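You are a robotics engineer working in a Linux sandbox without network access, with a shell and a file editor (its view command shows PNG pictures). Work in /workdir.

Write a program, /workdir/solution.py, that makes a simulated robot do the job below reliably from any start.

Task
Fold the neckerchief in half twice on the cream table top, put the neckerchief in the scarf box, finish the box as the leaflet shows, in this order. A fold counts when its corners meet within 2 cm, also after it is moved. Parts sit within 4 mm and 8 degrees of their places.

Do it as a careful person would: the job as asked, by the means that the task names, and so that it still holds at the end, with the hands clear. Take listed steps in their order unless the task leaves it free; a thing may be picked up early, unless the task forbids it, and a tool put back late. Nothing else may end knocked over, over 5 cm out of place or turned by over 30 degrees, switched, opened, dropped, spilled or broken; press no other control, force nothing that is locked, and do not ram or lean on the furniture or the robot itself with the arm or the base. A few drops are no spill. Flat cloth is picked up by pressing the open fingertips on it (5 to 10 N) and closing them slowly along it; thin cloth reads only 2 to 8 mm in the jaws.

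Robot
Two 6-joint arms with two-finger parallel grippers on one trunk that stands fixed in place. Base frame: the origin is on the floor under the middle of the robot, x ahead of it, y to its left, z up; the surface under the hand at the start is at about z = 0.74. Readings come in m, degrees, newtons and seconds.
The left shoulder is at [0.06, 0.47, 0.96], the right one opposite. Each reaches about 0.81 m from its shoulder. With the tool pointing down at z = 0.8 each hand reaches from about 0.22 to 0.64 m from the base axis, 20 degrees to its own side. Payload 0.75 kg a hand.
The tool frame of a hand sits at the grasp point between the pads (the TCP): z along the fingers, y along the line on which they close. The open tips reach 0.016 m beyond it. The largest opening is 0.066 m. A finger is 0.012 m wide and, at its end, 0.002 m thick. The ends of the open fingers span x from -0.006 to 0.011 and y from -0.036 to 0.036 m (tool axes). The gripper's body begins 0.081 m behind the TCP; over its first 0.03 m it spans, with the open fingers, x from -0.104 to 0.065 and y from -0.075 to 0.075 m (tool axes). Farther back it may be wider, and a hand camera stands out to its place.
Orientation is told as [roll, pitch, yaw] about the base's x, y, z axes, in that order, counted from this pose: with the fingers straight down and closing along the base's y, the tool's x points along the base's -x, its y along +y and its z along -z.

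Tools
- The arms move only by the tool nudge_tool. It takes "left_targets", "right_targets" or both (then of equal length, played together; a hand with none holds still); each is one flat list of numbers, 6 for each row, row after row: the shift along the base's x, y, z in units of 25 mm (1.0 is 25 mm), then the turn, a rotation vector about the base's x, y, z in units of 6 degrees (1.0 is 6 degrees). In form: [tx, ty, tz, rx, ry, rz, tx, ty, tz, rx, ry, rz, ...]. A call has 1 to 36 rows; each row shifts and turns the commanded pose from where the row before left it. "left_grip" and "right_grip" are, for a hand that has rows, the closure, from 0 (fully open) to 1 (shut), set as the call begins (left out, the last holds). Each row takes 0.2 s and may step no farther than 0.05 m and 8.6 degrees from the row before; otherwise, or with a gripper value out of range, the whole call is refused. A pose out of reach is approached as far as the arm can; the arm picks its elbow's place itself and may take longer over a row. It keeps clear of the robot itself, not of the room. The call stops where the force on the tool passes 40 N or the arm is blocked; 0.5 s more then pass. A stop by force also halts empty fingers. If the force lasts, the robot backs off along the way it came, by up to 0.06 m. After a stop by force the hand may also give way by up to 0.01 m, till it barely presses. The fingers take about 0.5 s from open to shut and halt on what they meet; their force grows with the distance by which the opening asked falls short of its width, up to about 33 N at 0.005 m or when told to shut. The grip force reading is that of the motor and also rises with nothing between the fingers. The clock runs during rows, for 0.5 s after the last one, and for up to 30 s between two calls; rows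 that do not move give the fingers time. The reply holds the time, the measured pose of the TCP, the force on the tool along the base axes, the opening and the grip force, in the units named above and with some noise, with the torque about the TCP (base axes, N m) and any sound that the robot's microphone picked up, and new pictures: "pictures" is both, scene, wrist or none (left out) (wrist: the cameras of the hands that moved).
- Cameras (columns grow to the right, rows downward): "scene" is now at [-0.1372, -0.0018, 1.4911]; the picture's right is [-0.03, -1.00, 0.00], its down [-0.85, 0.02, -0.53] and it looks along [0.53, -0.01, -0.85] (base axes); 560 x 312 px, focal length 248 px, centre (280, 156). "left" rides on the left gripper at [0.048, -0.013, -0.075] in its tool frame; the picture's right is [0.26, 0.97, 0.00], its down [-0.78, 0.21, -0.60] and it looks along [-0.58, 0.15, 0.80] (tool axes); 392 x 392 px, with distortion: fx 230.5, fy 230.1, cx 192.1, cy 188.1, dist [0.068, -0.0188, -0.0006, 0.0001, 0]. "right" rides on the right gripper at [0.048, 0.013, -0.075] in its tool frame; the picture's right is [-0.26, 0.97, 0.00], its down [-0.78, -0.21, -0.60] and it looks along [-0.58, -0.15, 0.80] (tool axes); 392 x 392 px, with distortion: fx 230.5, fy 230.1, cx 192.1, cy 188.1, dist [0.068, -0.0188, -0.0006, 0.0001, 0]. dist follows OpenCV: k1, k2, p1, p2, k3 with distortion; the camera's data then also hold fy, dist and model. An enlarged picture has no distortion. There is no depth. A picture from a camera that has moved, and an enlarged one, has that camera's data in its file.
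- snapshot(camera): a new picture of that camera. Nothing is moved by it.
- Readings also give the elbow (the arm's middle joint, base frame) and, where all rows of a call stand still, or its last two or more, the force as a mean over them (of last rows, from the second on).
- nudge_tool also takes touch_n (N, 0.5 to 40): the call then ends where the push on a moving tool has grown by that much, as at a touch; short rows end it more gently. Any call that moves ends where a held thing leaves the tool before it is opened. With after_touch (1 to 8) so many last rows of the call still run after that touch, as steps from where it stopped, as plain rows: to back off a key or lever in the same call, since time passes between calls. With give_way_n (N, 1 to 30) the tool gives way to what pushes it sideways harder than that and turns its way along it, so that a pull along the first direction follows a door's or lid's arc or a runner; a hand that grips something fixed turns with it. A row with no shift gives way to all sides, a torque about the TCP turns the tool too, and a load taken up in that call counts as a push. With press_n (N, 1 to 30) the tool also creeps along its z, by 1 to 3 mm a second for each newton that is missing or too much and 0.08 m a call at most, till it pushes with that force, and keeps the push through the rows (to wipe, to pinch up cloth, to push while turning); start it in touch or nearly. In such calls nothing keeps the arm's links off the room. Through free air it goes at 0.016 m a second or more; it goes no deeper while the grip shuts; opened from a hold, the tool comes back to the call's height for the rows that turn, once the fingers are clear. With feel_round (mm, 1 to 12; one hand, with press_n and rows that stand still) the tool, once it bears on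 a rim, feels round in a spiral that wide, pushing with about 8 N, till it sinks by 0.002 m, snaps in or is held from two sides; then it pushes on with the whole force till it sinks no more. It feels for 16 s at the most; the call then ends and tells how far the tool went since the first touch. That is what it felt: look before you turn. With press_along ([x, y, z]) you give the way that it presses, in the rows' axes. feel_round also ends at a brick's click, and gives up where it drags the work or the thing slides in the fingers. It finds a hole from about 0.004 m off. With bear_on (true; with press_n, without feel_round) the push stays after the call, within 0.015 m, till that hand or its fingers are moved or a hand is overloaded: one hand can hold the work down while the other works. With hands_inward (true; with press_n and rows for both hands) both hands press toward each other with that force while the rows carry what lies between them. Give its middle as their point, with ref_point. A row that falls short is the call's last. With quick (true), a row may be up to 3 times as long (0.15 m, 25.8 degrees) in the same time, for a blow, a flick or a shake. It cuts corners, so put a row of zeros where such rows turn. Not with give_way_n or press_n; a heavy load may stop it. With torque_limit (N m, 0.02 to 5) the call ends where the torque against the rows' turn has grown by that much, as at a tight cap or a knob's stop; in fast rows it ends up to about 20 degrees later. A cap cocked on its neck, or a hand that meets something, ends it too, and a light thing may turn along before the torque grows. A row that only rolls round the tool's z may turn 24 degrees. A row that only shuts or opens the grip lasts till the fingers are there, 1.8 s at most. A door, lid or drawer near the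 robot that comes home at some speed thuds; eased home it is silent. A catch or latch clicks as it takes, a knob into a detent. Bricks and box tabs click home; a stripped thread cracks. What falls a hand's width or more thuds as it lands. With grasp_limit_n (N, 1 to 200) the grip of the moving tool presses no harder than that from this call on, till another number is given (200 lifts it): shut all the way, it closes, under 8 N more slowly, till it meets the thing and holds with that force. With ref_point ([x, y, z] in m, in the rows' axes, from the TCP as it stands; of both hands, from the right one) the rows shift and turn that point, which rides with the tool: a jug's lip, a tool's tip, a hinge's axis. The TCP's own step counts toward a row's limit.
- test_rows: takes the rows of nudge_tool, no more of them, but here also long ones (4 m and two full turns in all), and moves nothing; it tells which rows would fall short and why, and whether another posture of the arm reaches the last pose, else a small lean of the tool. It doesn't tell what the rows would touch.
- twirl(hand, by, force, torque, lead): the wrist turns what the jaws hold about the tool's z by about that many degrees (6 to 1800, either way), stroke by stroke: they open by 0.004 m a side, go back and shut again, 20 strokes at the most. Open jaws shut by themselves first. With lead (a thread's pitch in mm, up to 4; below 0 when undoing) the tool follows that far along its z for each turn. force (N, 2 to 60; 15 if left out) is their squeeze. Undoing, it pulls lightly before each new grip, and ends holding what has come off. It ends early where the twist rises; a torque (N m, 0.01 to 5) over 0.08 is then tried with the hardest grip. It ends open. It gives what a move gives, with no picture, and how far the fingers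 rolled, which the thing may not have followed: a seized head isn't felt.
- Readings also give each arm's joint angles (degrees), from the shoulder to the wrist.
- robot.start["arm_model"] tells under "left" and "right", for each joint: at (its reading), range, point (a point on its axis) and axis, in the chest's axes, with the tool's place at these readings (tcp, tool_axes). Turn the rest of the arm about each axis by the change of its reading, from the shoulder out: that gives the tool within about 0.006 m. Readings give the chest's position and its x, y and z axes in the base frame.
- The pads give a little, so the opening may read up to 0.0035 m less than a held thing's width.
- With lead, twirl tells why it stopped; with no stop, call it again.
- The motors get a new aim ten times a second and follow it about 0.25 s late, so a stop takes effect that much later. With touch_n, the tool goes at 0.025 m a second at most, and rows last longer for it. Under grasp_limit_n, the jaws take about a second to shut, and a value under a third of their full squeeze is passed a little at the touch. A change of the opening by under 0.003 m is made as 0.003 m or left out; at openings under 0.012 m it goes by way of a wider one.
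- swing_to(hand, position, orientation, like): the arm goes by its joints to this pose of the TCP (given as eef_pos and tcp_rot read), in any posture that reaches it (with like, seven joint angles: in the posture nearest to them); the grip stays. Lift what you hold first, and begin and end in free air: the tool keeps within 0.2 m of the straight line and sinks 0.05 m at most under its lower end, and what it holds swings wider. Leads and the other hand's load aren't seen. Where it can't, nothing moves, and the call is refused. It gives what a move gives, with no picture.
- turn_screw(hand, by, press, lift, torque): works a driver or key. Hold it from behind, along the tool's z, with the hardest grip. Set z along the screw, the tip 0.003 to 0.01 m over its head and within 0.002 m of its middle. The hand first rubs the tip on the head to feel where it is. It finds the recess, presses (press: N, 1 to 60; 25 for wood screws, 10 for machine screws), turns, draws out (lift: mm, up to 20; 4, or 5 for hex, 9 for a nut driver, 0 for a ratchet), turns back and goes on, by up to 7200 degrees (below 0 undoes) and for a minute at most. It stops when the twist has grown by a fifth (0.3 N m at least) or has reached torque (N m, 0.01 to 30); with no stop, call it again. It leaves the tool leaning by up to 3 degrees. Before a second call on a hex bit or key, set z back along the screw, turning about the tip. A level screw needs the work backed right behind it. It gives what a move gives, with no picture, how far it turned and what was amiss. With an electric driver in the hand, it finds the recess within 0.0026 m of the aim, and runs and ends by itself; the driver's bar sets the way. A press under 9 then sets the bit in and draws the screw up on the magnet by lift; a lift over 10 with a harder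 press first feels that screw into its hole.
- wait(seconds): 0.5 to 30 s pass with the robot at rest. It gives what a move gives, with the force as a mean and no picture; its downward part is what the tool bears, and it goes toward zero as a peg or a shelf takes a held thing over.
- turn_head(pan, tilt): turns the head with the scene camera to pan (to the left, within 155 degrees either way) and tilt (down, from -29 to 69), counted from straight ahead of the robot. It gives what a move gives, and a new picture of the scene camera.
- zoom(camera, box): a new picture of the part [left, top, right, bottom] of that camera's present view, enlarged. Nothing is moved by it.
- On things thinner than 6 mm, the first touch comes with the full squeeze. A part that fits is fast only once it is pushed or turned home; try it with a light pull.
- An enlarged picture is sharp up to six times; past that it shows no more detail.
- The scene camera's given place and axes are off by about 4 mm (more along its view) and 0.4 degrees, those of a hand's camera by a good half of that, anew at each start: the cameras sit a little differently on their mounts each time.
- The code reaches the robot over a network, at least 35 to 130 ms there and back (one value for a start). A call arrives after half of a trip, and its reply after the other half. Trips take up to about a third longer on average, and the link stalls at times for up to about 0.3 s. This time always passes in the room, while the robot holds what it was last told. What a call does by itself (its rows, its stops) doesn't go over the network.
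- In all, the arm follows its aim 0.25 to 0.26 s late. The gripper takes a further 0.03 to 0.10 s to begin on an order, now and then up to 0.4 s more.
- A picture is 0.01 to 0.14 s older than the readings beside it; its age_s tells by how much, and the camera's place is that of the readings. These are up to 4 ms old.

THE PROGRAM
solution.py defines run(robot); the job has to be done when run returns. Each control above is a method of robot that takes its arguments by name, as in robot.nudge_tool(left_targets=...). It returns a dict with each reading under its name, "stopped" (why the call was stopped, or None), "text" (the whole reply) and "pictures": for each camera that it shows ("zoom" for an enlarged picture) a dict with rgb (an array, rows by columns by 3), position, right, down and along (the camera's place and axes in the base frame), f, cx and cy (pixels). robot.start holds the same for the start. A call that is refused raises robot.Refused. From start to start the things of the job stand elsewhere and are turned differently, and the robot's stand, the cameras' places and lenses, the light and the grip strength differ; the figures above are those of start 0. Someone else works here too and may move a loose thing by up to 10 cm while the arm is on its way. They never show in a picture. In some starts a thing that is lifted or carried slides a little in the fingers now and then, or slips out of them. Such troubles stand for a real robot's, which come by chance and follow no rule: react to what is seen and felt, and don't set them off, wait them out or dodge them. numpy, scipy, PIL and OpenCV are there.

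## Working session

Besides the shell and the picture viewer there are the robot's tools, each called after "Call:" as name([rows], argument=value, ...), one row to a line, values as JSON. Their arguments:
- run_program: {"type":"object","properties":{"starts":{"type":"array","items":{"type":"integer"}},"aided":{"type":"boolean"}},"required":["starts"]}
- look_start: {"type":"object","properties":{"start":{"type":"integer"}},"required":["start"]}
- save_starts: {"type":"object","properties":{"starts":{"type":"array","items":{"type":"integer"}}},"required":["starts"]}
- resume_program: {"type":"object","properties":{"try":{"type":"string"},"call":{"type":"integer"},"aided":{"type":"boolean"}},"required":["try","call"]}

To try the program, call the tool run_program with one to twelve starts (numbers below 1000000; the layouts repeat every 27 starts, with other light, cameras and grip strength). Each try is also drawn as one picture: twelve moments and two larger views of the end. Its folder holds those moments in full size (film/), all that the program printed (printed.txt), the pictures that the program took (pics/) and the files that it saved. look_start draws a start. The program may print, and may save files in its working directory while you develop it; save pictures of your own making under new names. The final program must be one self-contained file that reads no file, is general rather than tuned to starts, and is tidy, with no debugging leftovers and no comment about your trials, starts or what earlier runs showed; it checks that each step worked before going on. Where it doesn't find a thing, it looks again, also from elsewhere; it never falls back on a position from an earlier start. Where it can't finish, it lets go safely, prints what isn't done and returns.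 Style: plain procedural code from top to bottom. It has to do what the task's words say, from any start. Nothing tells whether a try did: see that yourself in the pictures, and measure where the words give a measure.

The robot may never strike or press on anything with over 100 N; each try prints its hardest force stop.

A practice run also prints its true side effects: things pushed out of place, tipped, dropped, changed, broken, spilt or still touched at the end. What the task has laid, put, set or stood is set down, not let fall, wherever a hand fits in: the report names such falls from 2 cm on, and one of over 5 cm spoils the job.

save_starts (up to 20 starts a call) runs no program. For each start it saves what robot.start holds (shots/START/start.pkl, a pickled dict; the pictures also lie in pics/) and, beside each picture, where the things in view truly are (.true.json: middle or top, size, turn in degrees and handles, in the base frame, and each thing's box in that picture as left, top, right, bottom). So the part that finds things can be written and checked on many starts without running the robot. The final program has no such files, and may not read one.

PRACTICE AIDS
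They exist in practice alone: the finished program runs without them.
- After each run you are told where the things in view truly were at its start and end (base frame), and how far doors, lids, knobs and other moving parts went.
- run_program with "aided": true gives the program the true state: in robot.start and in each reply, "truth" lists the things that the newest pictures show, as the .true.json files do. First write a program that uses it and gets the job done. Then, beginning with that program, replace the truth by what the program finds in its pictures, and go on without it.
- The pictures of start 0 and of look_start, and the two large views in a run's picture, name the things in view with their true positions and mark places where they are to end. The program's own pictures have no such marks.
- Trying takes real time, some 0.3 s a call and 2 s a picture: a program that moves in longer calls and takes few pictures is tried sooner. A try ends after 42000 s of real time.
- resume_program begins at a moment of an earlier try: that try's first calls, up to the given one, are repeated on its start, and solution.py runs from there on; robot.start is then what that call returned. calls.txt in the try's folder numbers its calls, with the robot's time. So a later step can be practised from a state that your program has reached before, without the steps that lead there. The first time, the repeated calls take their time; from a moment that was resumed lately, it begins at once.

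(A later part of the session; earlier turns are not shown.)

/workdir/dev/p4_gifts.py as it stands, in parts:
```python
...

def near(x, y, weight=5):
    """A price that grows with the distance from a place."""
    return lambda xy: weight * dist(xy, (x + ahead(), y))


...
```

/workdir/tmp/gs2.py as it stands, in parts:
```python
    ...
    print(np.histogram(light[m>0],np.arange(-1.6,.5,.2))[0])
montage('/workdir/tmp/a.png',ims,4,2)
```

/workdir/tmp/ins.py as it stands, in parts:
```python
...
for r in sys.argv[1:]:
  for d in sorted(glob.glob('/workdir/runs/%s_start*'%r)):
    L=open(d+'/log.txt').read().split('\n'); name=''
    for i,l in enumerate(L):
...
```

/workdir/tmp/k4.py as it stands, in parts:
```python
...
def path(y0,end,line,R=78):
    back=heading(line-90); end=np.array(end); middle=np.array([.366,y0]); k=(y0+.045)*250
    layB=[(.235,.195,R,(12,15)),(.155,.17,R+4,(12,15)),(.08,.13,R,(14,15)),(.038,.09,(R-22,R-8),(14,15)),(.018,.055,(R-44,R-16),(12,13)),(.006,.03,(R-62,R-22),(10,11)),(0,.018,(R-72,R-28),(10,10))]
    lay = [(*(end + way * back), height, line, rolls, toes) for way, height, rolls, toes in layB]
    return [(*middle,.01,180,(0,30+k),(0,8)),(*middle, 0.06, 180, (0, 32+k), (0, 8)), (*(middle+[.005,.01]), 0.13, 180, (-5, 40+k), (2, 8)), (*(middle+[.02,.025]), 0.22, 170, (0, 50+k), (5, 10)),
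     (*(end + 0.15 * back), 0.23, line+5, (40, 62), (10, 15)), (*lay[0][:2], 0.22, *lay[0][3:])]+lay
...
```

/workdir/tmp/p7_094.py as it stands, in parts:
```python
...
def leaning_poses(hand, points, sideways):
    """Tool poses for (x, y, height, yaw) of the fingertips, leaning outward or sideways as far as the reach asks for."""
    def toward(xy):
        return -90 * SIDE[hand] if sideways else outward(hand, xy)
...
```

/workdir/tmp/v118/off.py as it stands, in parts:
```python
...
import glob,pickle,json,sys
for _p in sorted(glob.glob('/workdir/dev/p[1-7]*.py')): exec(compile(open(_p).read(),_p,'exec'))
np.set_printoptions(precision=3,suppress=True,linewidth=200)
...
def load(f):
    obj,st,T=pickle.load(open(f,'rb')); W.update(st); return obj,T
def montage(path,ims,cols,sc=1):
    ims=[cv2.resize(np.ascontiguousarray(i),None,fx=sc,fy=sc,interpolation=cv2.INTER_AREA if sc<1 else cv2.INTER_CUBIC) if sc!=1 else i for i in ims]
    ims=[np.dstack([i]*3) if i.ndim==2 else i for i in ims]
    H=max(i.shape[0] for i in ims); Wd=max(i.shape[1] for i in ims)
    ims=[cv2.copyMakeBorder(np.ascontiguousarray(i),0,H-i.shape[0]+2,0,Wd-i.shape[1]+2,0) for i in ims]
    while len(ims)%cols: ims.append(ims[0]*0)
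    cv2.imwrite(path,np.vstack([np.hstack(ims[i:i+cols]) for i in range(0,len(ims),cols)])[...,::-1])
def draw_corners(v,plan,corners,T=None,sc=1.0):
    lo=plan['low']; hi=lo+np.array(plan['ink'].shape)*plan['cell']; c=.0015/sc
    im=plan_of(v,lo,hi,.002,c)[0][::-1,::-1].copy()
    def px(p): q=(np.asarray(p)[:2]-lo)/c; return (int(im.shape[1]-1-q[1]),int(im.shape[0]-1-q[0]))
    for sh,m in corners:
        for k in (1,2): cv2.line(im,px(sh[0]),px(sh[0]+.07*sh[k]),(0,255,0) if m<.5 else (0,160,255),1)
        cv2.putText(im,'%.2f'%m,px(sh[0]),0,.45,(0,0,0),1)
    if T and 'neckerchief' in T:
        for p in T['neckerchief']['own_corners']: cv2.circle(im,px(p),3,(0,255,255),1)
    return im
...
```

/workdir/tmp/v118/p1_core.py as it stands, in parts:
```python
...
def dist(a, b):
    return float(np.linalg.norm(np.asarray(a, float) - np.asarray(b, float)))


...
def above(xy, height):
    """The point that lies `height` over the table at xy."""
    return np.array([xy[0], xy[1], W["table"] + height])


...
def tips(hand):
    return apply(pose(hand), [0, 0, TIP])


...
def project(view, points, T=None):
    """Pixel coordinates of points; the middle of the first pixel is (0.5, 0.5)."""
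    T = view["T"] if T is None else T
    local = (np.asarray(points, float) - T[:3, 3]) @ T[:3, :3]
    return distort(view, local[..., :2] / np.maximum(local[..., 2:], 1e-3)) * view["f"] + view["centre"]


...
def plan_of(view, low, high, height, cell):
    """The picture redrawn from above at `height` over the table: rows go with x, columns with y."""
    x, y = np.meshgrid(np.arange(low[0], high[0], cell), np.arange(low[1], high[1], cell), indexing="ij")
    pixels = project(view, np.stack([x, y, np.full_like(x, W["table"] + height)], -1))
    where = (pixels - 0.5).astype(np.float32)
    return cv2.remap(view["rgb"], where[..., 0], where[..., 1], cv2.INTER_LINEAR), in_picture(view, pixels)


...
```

```bash
cd /workdir && cat > tmp/lo.py <<'E'
import sys; sys.path.insert(0,'/workdir/dev')
from off import *
# lo.py RUN hand : low wrist views round the corner
ims=[]
for d in sorted(glob.glob('/workdir/runs/%s_start*'%sys.argv[1]),key=lambda d:int(d.split('start')[1])):
    for f in sorted(glob.glob(d+'/[0-9]*_low.pkl'),key=lambda f:int(f.split('/')[-1].split('_')[0])):
        (v,c,u,w),T=load(f)
        if v['camera']!=sys.argv[2]: continue
        p=project(v,above(c,.005)); k=3; im=cv2.resize(cv2.getRectSubPix(v['rgb'],(84,60),tuple(p-.5)),None,fx=k,fy=k,interpolation=cv2.INTER_CUBIC)
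        C=np.array(T['neckerchief']['own_corners']); C=C[np.linalg.norm(C[:,:2]-c,axis=1)<.08]
        for q in project(v,C): cv2.circle(im,tuple(((q-p+[42,30])*k).astype(int)),1,(0,255,255),-1)
        cv2.putText(im,'%s %s %.0f'%(d.split('start')[1],f.split('/')[-1][:4],1000*max(dist(a,b) for a in C for b in C)),(2,12),0,.45,(0,0,0),1); ims.append(im)
montage('/workdir/tmp/a.png',ims,5)
E
python3 tmp/lo.py 118 right
```

```text
(no output)
```

View /workdir/tmp/a.png

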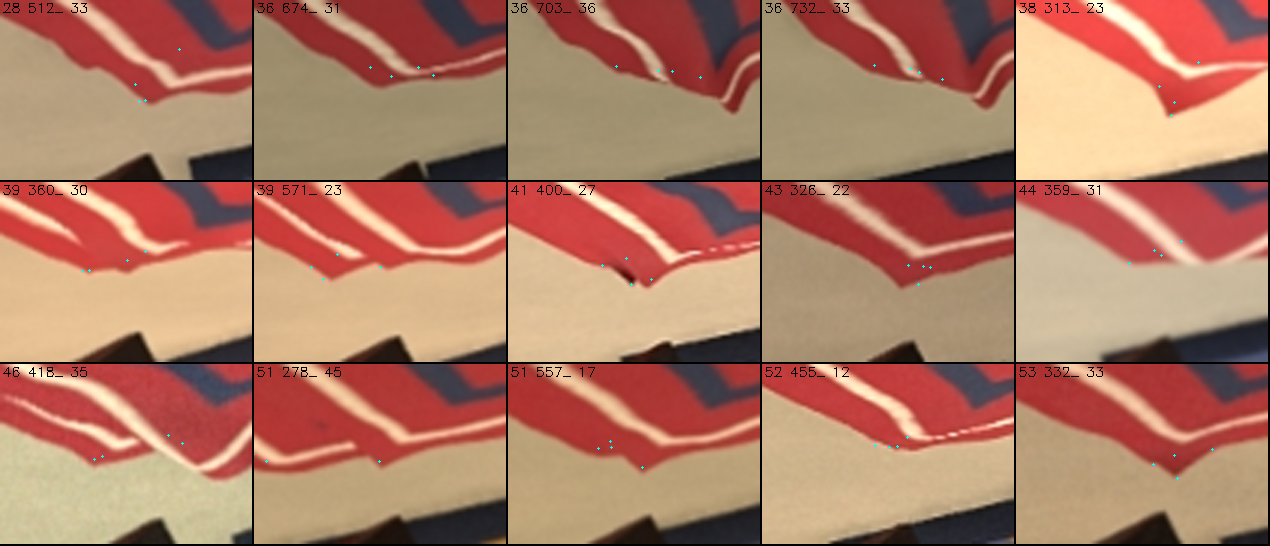

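```bash
cd /workdir && sed -i 's/def near(x, y, weight=5)/def toward(x, y, weight=5)/; s/near(0\.\([0-9]*\), /toward(0.\1, /g' dev/p4_gifts.py && sed -i 's/def toward(/def close_to(/; s/toward(0\./close_to(0./g' dev/p4_gifts.py && grep -n "close_to" dev/p4_gifts.py | cut -c1-160; sed -n 20,40p tmp/cn.py; python3 tmp/cn.py 118
```

```text
429:def close_to(x, y, weight=5):
438:    move_gift("right", gift, close_to(0.42, W["box"][1] + 0.22))
459:        if gift["lying"] and move_gift(hand, gift, close_to(0.36, W["box"][1] + 0.3), plan_righting):
461:        if move_gift(hand, gift, close_to(0.42, W["box"][1] + 0.22) if hand == "right" else close_to(0.33, -0.02, 15)):
            far=np.argsort(-C0[:,0])[:2]; far=far[np.argsort(-C0[far,1])]; near=[k for k in np.argsort(-C0[:,1]) if k not in far]
            for a,b,sg in zip(far,near,(1,-1)):
                ims.append(crop(v0,C0[a]-[.015,.015*sg,0],C0,'%s:%d z%d'%(s,n,C0[a,2]*1000-740)))
                ims.append(crop(v1,C1[b]-[.025,.02*sg,0],C1,'%d z%d'%(dist(C1[a],C1[b])*1000,C1[a,2]*1000-740)))
montage('/workdir/tmp/a.png',ims,8)
```

View /workdir/tmp/a.png

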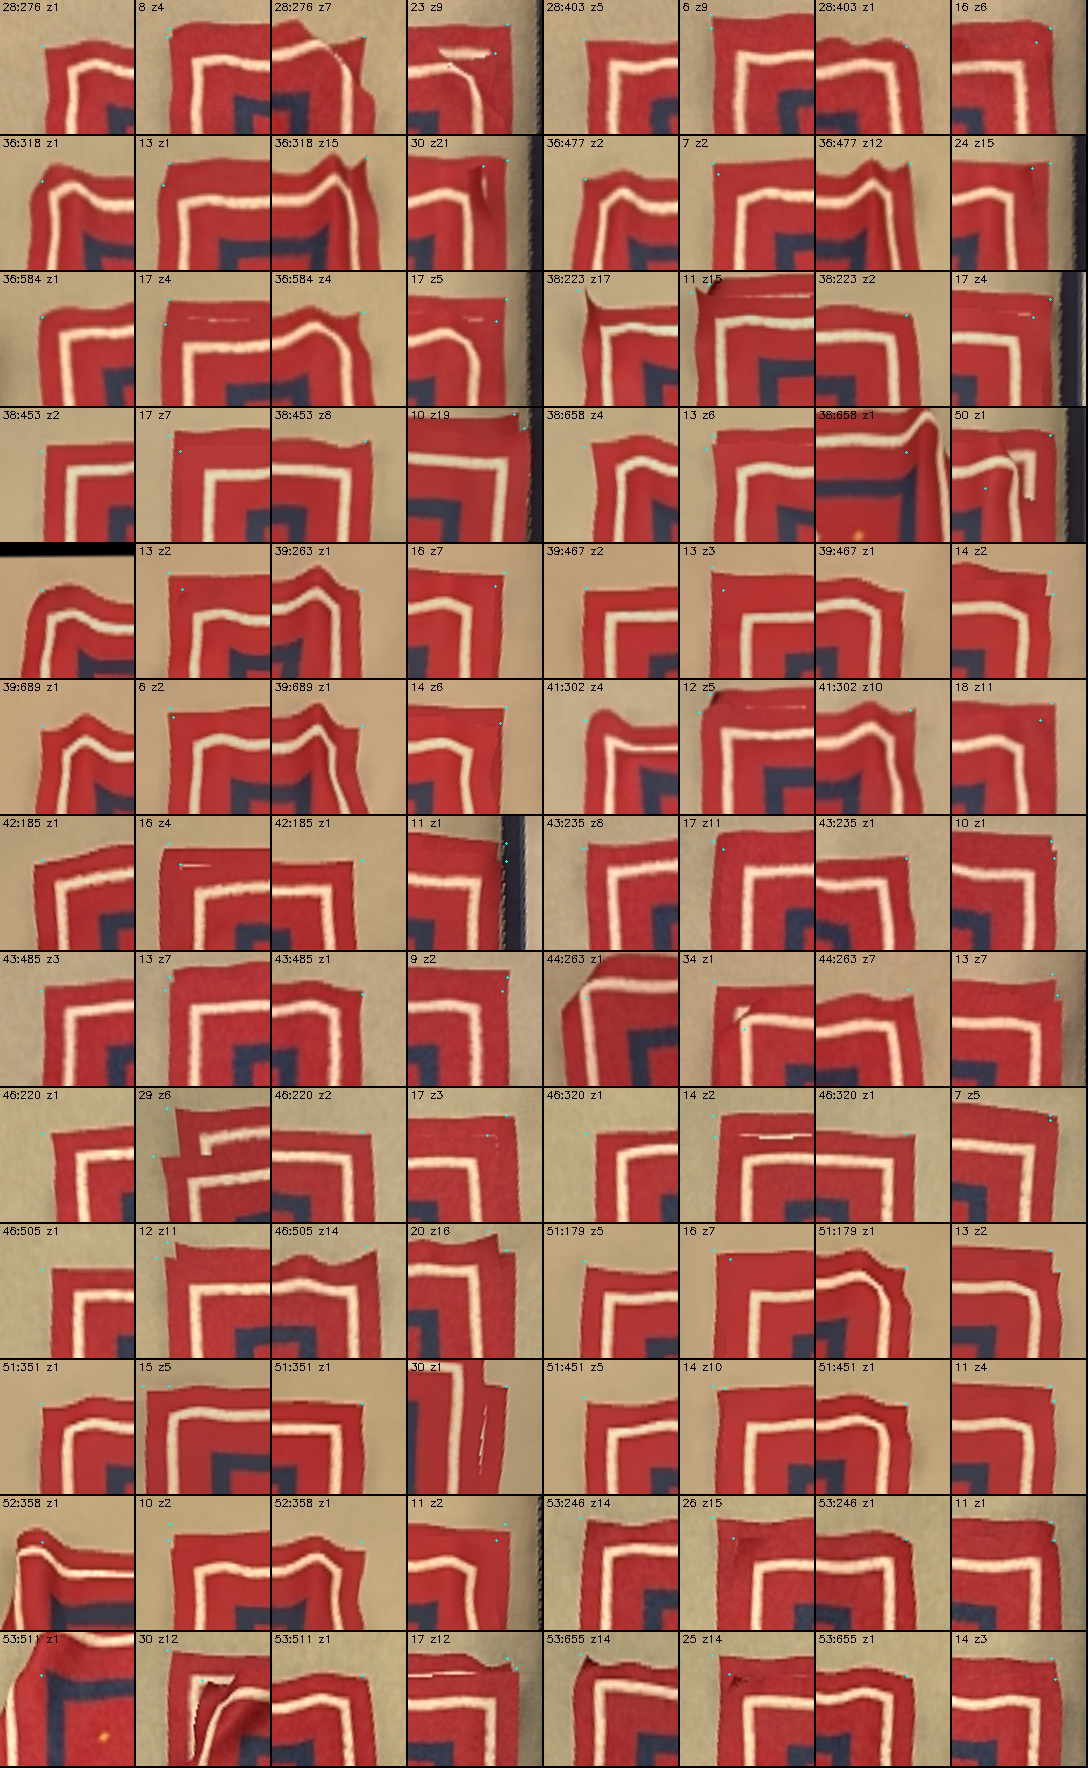

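```bash
cd /workdir && python3 tmp/lo.py 118 left; cat dev/p6_print.py
```

```text
# ---------------------------------------------------------------- reading the neckerchief's print

CLOTH = 0.39                                # length of a side
LYING = 0.002                               # height of the cloth's upper face on the table
CELL = 0.002


def ink_of_print(u, v):
    """The print at the distances u and v from two edges: 1 is white, 0 red and -1 blue."""
    inside = np.minimum(np.minimum(u, CLOTH - u), np.minimum(v, CLOTH - v))
    i, j = np.round((u - CLOTH / 2) / 0.03), np.round((v - CLOTH / 2) / 0.03)
    off = abs(u - CLOTH / 2 - 0.03 * i) + abs(v - CLOTH / 2 - 0.03 * j)
    dots = np.where((i + j) % 2, off < 0.008, 0.6 * (off < 0.0035)) * (inside > 0.06)
    return dots + (abs(inside - 0.0172) < 0.0033) - 1.0 * (abs(inside - 0.0455) < 0.0055)


def soft_print(blur):
    """The blurred print, one cell a millimetre."""
    if ("print", blur) not in W:
        u, v = (np.mgrid[:round(CLOTH * 1000), :round(CLOTH * 1000)] + 0.5) / 1000
        W["print", blur] = cv2.GaussianBlur(ink_of_print(u, v).astype(np.float32), (0, 0), blur * 1000)
    return W["print", blur]


def cloth_plan(view, low, high, height=LYING, cell=CELL):
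    """The inks that a picture shows between two corners of the table, redrawn from above."""
    fine, seen = plan_of(view, low, np.asarray(high) + 1e-6, height, cell / 2)
    red, blue, light = colour(view, fine, 0.5)
    if view["camera"] != "scene":           # the black fingers hide what is behind them
        seen &= cv2.dilate(((light < -1.1) & (red < 0.3) & (blue < 0.3)).astype(np.uint8), np.ones((5, 5))) == 0
    ink = np.clip((0.8 - red) / 0.6, 0, 1) * np.clip((0.28 - blue) / 0.08, -1, 1)
    rows, columns = np.array(ink.shape) // 2 * 2
    ink, red, seen = (cv2.resize(part[:rows, :columns].astype(np.float32), (columns // 2, rows // 2), interpolation=cv2.INTER_AREA)
                      for part in (ink * seen, cloth_red(view, fine) & seen, seen))
    return {"ink": ink, "red": red > 0.5, "seen": seen > 0.9, "low": np.asarray(low) + cell / 4, "cell": cell}


def plan_sample(plan, image, points):
    """The values of an image that is laid out like the plan, at these points of the table."""
    return map_coordinates(image.astype(np.float32, copy=False), np.moveaxis((points - plan["low"]) / plan["cell"], -1, 0), order=1)


def plan_at(plan, points, blur):
    """The blurred ink at these points of the table, and how well they are seen."""
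    if blur not in plan:
        plan[blur] = [cv2.GaussianBlur(plan[part].astype(np.float32), (0, 0), blur / plan["cell"]) for part in ("ink", "seen")]
    return [plan_sample(plan, part, points) for part in plan[blur]]


def print_misses(plan, sheet, uv, blur):
    """How the plan differs from the print at the cloth points uv, laid out by sheet = (corner, way of u, way of v)."""
    ink, seen = plan_at(plan, on_sheet(sheet, uv), blur)
    due = map_coordinates(soft_print(blur + 0.0003), uv.T * 1000 - 0.5, order=1, mode="nearest")
    return (ink - seen * due) / max(np.linalg.norm(seen * due), 1e-3) + (seen.mean() < 0.4) / np.sqrt(len(uv))


def on_sheet(sheet, uv):
    return sheet[0] + np.asarray(uv, float) @ sheet[1:]


def patch(u_range, v_range):
    return np.mgrid[u_range[0]:u_range[1]:0.0025, v_range[0]:v_range[1]:0.0025].reshape(2, -1).T


def fit_print(plan, sheet, uv, blurs=(0.003, 0.0015)):
    """Shifts, turns and shears the sheet till its print matches the plan at uv; gives it with what is left over."""
    middle = uv.mean(0)

    def laid(x):
        ways = np.array([heading(x[2]) * x[4], heading(x[3]) * x[5]])
        return np.vstack([x[:2] - middle @ ways, ways])
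    x = guess = np.r_[on_sheet(sheet, middle), bearing(sheet[1]), bearing(sheet[2]), 1.0, 1.0]
    for blur in blurs:
        x = least_squares(lambda x: np.r_[print_misses(plan, laid(x), uv, blur), (x - guess) * [12, 12, 0.008, 0.008, 2, 2]], x,
                          x_scale=[1e-3, 1e-3, 1.0, 1.0, 0.02, 0.02], max_nfev=12).x
    return laid(x), float((print_misses(plan, laid(x), uv, blurs[-1]) ** 2).sum())


CORNER_PATCH = patch((0.006, 0.085), (0.006, 0.085))


def find_corners(plan, limit=0.5):
    """The cloth's corners that lie flat and in sight, clearest first: (sheet, how badly the print matches)."""
    ink = cv2.GaussianBlur(plan["ink"], (0, 0), 0.002 / plan["cell"])
    reach = int(0.1 / plan["cell"])
    grid = np.stack(np.mgrid[-reach:reach + 1, -reach:reach + 1], -1) * plan["cell"]
    halves = {1: [], -1: []}
    for angle in range(0, 360, 6):
        for side, misses in halves.items():
            u, v = grid @ heading(angle), grid @ heading(angle + 90 * side)
            used = ((v > 0.005) & (v < np.minimum(u, 0.062)) & (u < 0.085)).astype(np.float32)
            due = used * map_coordinates(soft_print(0.0023), [u * 1000, v * 1000], order=1, mode="nearest")
            misses.append(1 + (cv2.filter2D(ink * ink, -1, used) - 2 * cv2.filter2D(ink, -1, due)) / (due ** 2).sum())
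    first, second = np.array(halves[1]), np.array(halves[-1])
    both = np.array([first + np.roll(second, -k, 0) + 0.02 * abs(k - 15) for k in range(12, 19)])
    best = both.min((0, 1)) / 2
    fits = []
    while best.min() < limit + 0.25 and len(fits) < 8:
        i, j = np.unravel_index(best.argmin(), best.shape)
        k, angle = np.unravel_index(both[:, :, i, j].argmin(), both.shape[:2])
        sheet = np.array([plan["low"] + plan["cell"] * np.array([i, j]), heading(6 * angle), heading(6 * (angle + 12 + k))])
        fits.append(fit_print(plan, sheet, CORNER_PATCH))
        cv2.circle(best, (int(j), int(i)), int(0.035 / plan["cell"]), 9.0, -1)
    corners = []
    for sheet, miss in sorted(fits, key=lambda fit: fit[1]):
        if miss < limit and abs(sheet[1] @ sheet[2]) < 0.42 and all(dist(sheet[0], other[0]) > 0.025 for other, _ in corners):
            corners.append((sheet, miss))
    return corners


NODES = np.linspace(0.03, CLOTH - 0.03, 7)  # the print is followed from node to node


def node_patch(node):
    return patch(*np.clip(NODES[list(node), None] + [-0.045, 0.045], [0.006, 0.08], [CLOTH - 0.08, CLOTH - 0.006]))


def follow_print(plan, corner):
    """How the cloth lies as far as its print can be followed from a corner: a sheet for each node (i, j)."""
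    sheets, waiting, tried = {}, [(0.0, (0, 0), corner)], []
    while waiting:
        waiting.sort(key=lambda entry: -entry[0])
        _, node, guess = waiting.pop()
        if node in sheets or tried.count(node) > 1:
            continue
        tried.append(node)
        sheet, miss = fit_print(plan, guess, node_patch(node), (0.004, 0.002))
        uv = NODES[list(node)]
        if miss < 0.3 and dist(on_sheet(sheet, uv), on_sheet(guess, uv)) < 0.01 and abs(sheet[1] @ sheet[2]) < 0.45:
            sheets[node] = sheet
            waiting += [(miss, (node[0] + i, node[1] + j), sheet) for i, j in ((1, 0), (0, 1), (-1, 0), (0, -1))
                        if 0 <= node[0] + i < len(NODES) and 0 <= node[1] + j < len(NODES)]
    return sheets


def flipped(sheet):
    return sheet[[0, 2, 1]]


def flat_part(plan, corners):
    """The largest part of the cloth that can be followed from one of its corners."""
    best = {}
    for corner in corners:
        if all(dist(on_sheet(sheet, NODES[list(node)]), corner[0]) > 0.06 for node, sheet in best.items()):
            best = max(best, follow_print(plan, corner), key=len)
    return best


def by_edges(sheets):
    """The same sheets four times, told from each edge in turn; the next edge begins where this one ends."""
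    edges = [sheets]
    for _ in range(3):
        edges.append({(j, len(NODES) - 1 - i): np.array([on_sheet(sheet, (CLOTH, 0)), sheet[2], -sheet[1]])
                      for (i, j), sheet in edges[-1].items()})
    return edges


def cloth_middle():
    """The y on which the cloth is spread: between box and lid, and as nearly ahead of the robot as can be."""
    low, high = free_lane(0.23)
    return float(np.clip(0.0, low, high) if low < high else (low + high) / 2)


def see_cloth():
    """The plan of the table's middle, from the head camera."""
    low, high = np.array([0.2, cloth_middle() - 0.3]), np.array([0.68, cloth_middle() + 0.3])
    view = look_at([above((x, y), 0.0) for x in (low[0] + 0.02, high[0]) for y in (low[1], high[1])], 0.0)
    plan = cloth_plan(view, low, high)
    plan["view"] = view  # DEV
    return plan


def cloth_outline(plan):
    """The outline of the largest piece of cloth in the plan, as cells and as a filled mask."""
    filled = np.zeros(plan["red"].shape, np.uint8)
    closed = cv2.morphologyEx(plan["red"].astype(np.uint8), cv2.MORPH_CLOSE, cv2.getStructuringElement(cv2.MORPH_ELLIPSE, (11, 11)))
    outlines = cv2.findContours(closed, cv2.RETR_EXTERNAL, cv2.CHAIN_APPROX_NONE)[0]
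    if not outlines or max(map(cv2.contourArea, outlines)) * plan["cell"] ** 2 < 0.002:
        raise Trouble("the neckerchief is not in sight")
    outline = max(outlines, key=cv2.contourArea)
    return outline[:, 0, ::-1], cv2.drawContours(filled, [outline], -1, 1, -1)


BORDER_PATCHES = [patch((CLOTH / 2 - 0.026, CLOTH / 2 + 0.026), (0.006, depth)) for depth in (0.036, 0.058)]


def find_borders(plan):
    """The stretches of the outline that are the cloth's own edge: (sheet with u = CLOTH / 2 there, how badly the print matches)."""
    outline = plan["low"] + cloth_outline(plan)[0] * plan["cell"]
    borders = []
    for k in range(0, len(outline), 6):
        along = unit(outline[(k + 9) % len(outline)] - outline[k - 9])
        inward = heading(bearing(along) + 90)
        sheet, miss = fit_print(plan, np.array([outline[k] - CLOTH / 2 * along, along, inward]), BORDER_PATCHES[0])
        if miss < 0.55 and abs((on_sheet(sheet, (CLOTH / 2, 0)) - outline[k]) @ inward) < 0.007:
            borders.append((sheet, miss + 0.4 * min((print_misses(plan, sheet, BORDER_PATCHES[1], 0.002) ** 2).sum(), 0.8)))
    return borders
```

View /workdir/tmp/a.png

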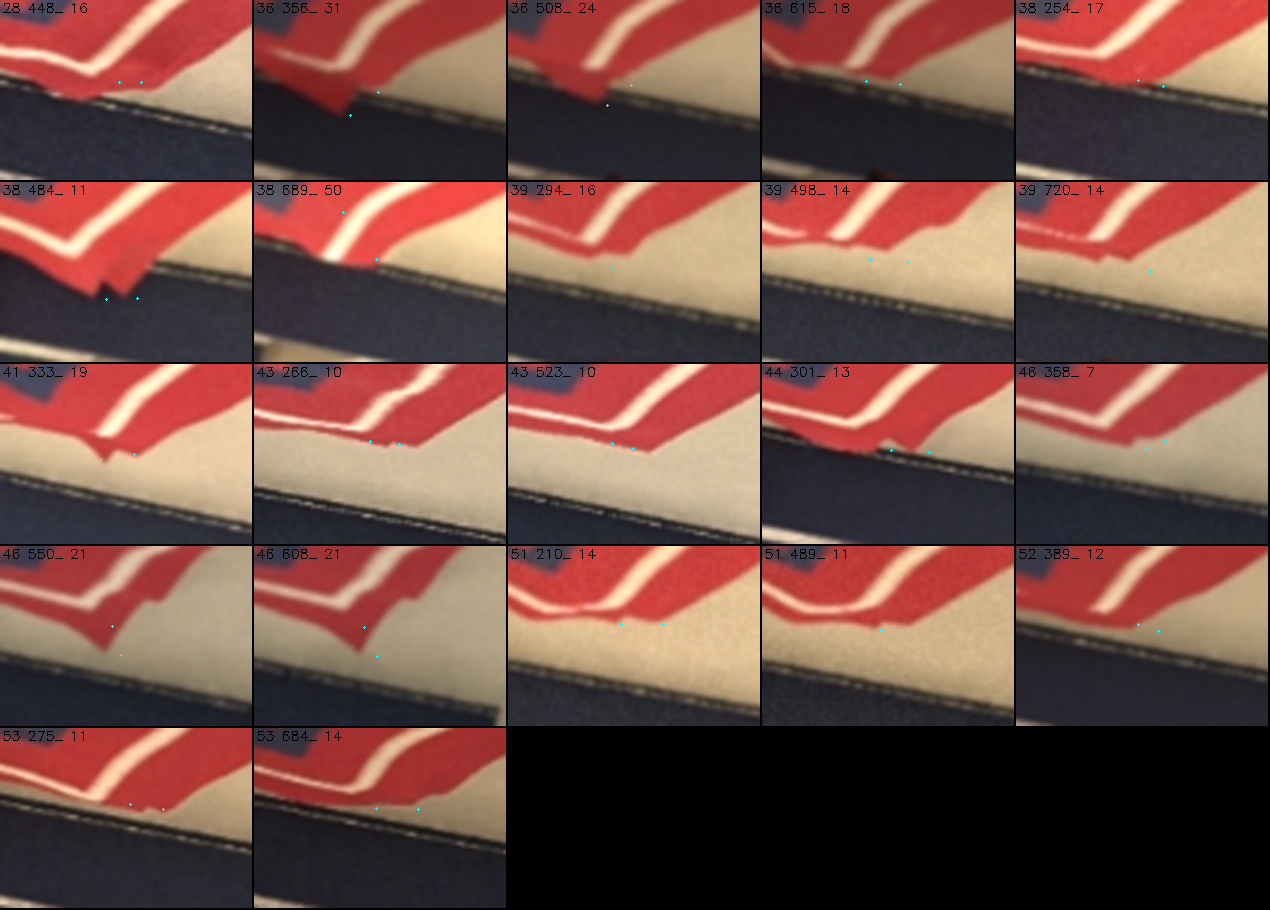

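```bash
cd /workdir && cat > tmp/dr.py <<'E'
import sys,re; sys.path.insert(0,'/workdir/dev')
from off import *
# dr.py RUN : left wrist view of the middle line before the left pinch
ims=[]
for d in sorted(glob.glob('/workdir/runs/%s_start*'%sys.argv[1]),key=lambda d:int(d.split('start')[1])):
    L=open(d+'/log.txt').read().split('\n')
    for i,l in enumerate(L):
        p=l.split()
        if len(p)>2 and p[2]=='length':
            c=int(p[1][1:]); w=[float(re.findall(r'[\d.]+',x)[-1])*1e4 for x in L[:i] if 'pinched' in x][-2:]
            F=sorted((int(f.split('/')[-1].split('_')[0]),f) for f in glob.glob(d+'/[0-9]*_drawn.pkl')); n,f=[x for x in F if x[0]<=c][-1]
            v,T=load(f); xy=tips('right')[:2]
            im=plan_of(v,xy-[.21,.09],xy+[.03,.09],.003,.0009)[0][::-1,::-1].copy(); im=np.clip(im.astype(float)*215/np.percentile(im[...,0],70),0,255).astype(np.uint8)
            cv2.putText(im,'%s %d w%.0f/%.0f'%(d.split('start')[1],n,*w),(2,im.shape[0]-4),0,.45,(0,0,255),1); ims.append(im)
montage('/workdir/tmp/a.png',ims,7)
E
python3 tmp/dr.py 118
```

```text
(no output)
```

View /workdir/tmp/a.png

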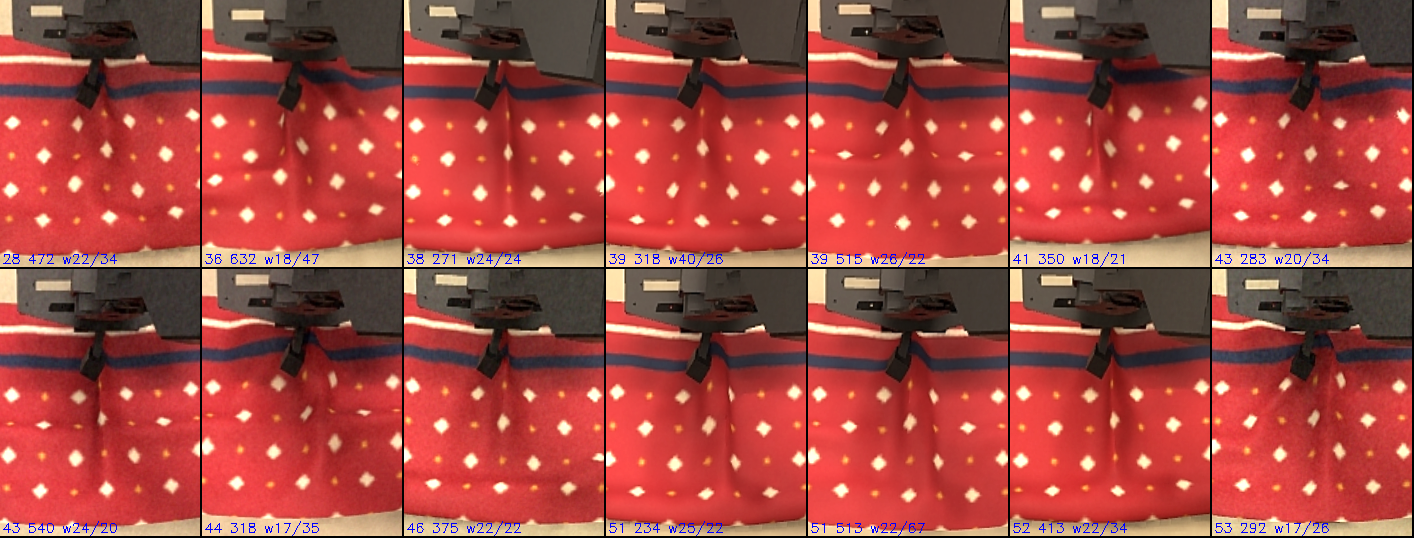

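```bash
cd /workdir; ls; ls dev; wc -l dev/*.py
```

```text
dev
pics
runs
shots
solution.py
start0
tmp
arm.py
base0.py
build.py
ed.py
m_all.py
m_cal.py
m_g.py
m_look.py
m_t.py
m_u.py
m_x.py
m_y.py
mock.py
off.py
p1_core.py
p2_calib.py
p3_see.py
p4_gifts.py
p5_lid.py
p6_print.py
p7_cloth.py
p7b_fold.py
p7c_job.py
p8_dev.py
vis.py
x_util.py
    14 dev/arm.py
    38 dev/base0.py
    12 dev/build.py
     8 dev/ed.py
    17 dev/m_all.py
    15 dev/m_cal.py
    12 dev/m_g.py
    16 dev/m_look.py
     8 dev/m_t.py
    12 dev/m_u.py
    16 dev/m_x.py
     9 dev/m_y.py
    40 dev/mock.py
    66 dev/off.py
   468 dev/p1_core.py
   219 dev/p2_calib.py
   175 dev/p3_see.py
   487 dev/p4_gifts.py
   171 dev/p5_lid.py
   199 dev/p6_print.py
   341 dev/p7_cloth.py
   336 dev/p7b_fold.py
   194 dev/p7c_job.py
    83 dev/p8_dev.py
    67 dev/vis.py
    13 dev/x_util.py
  3036 total
```

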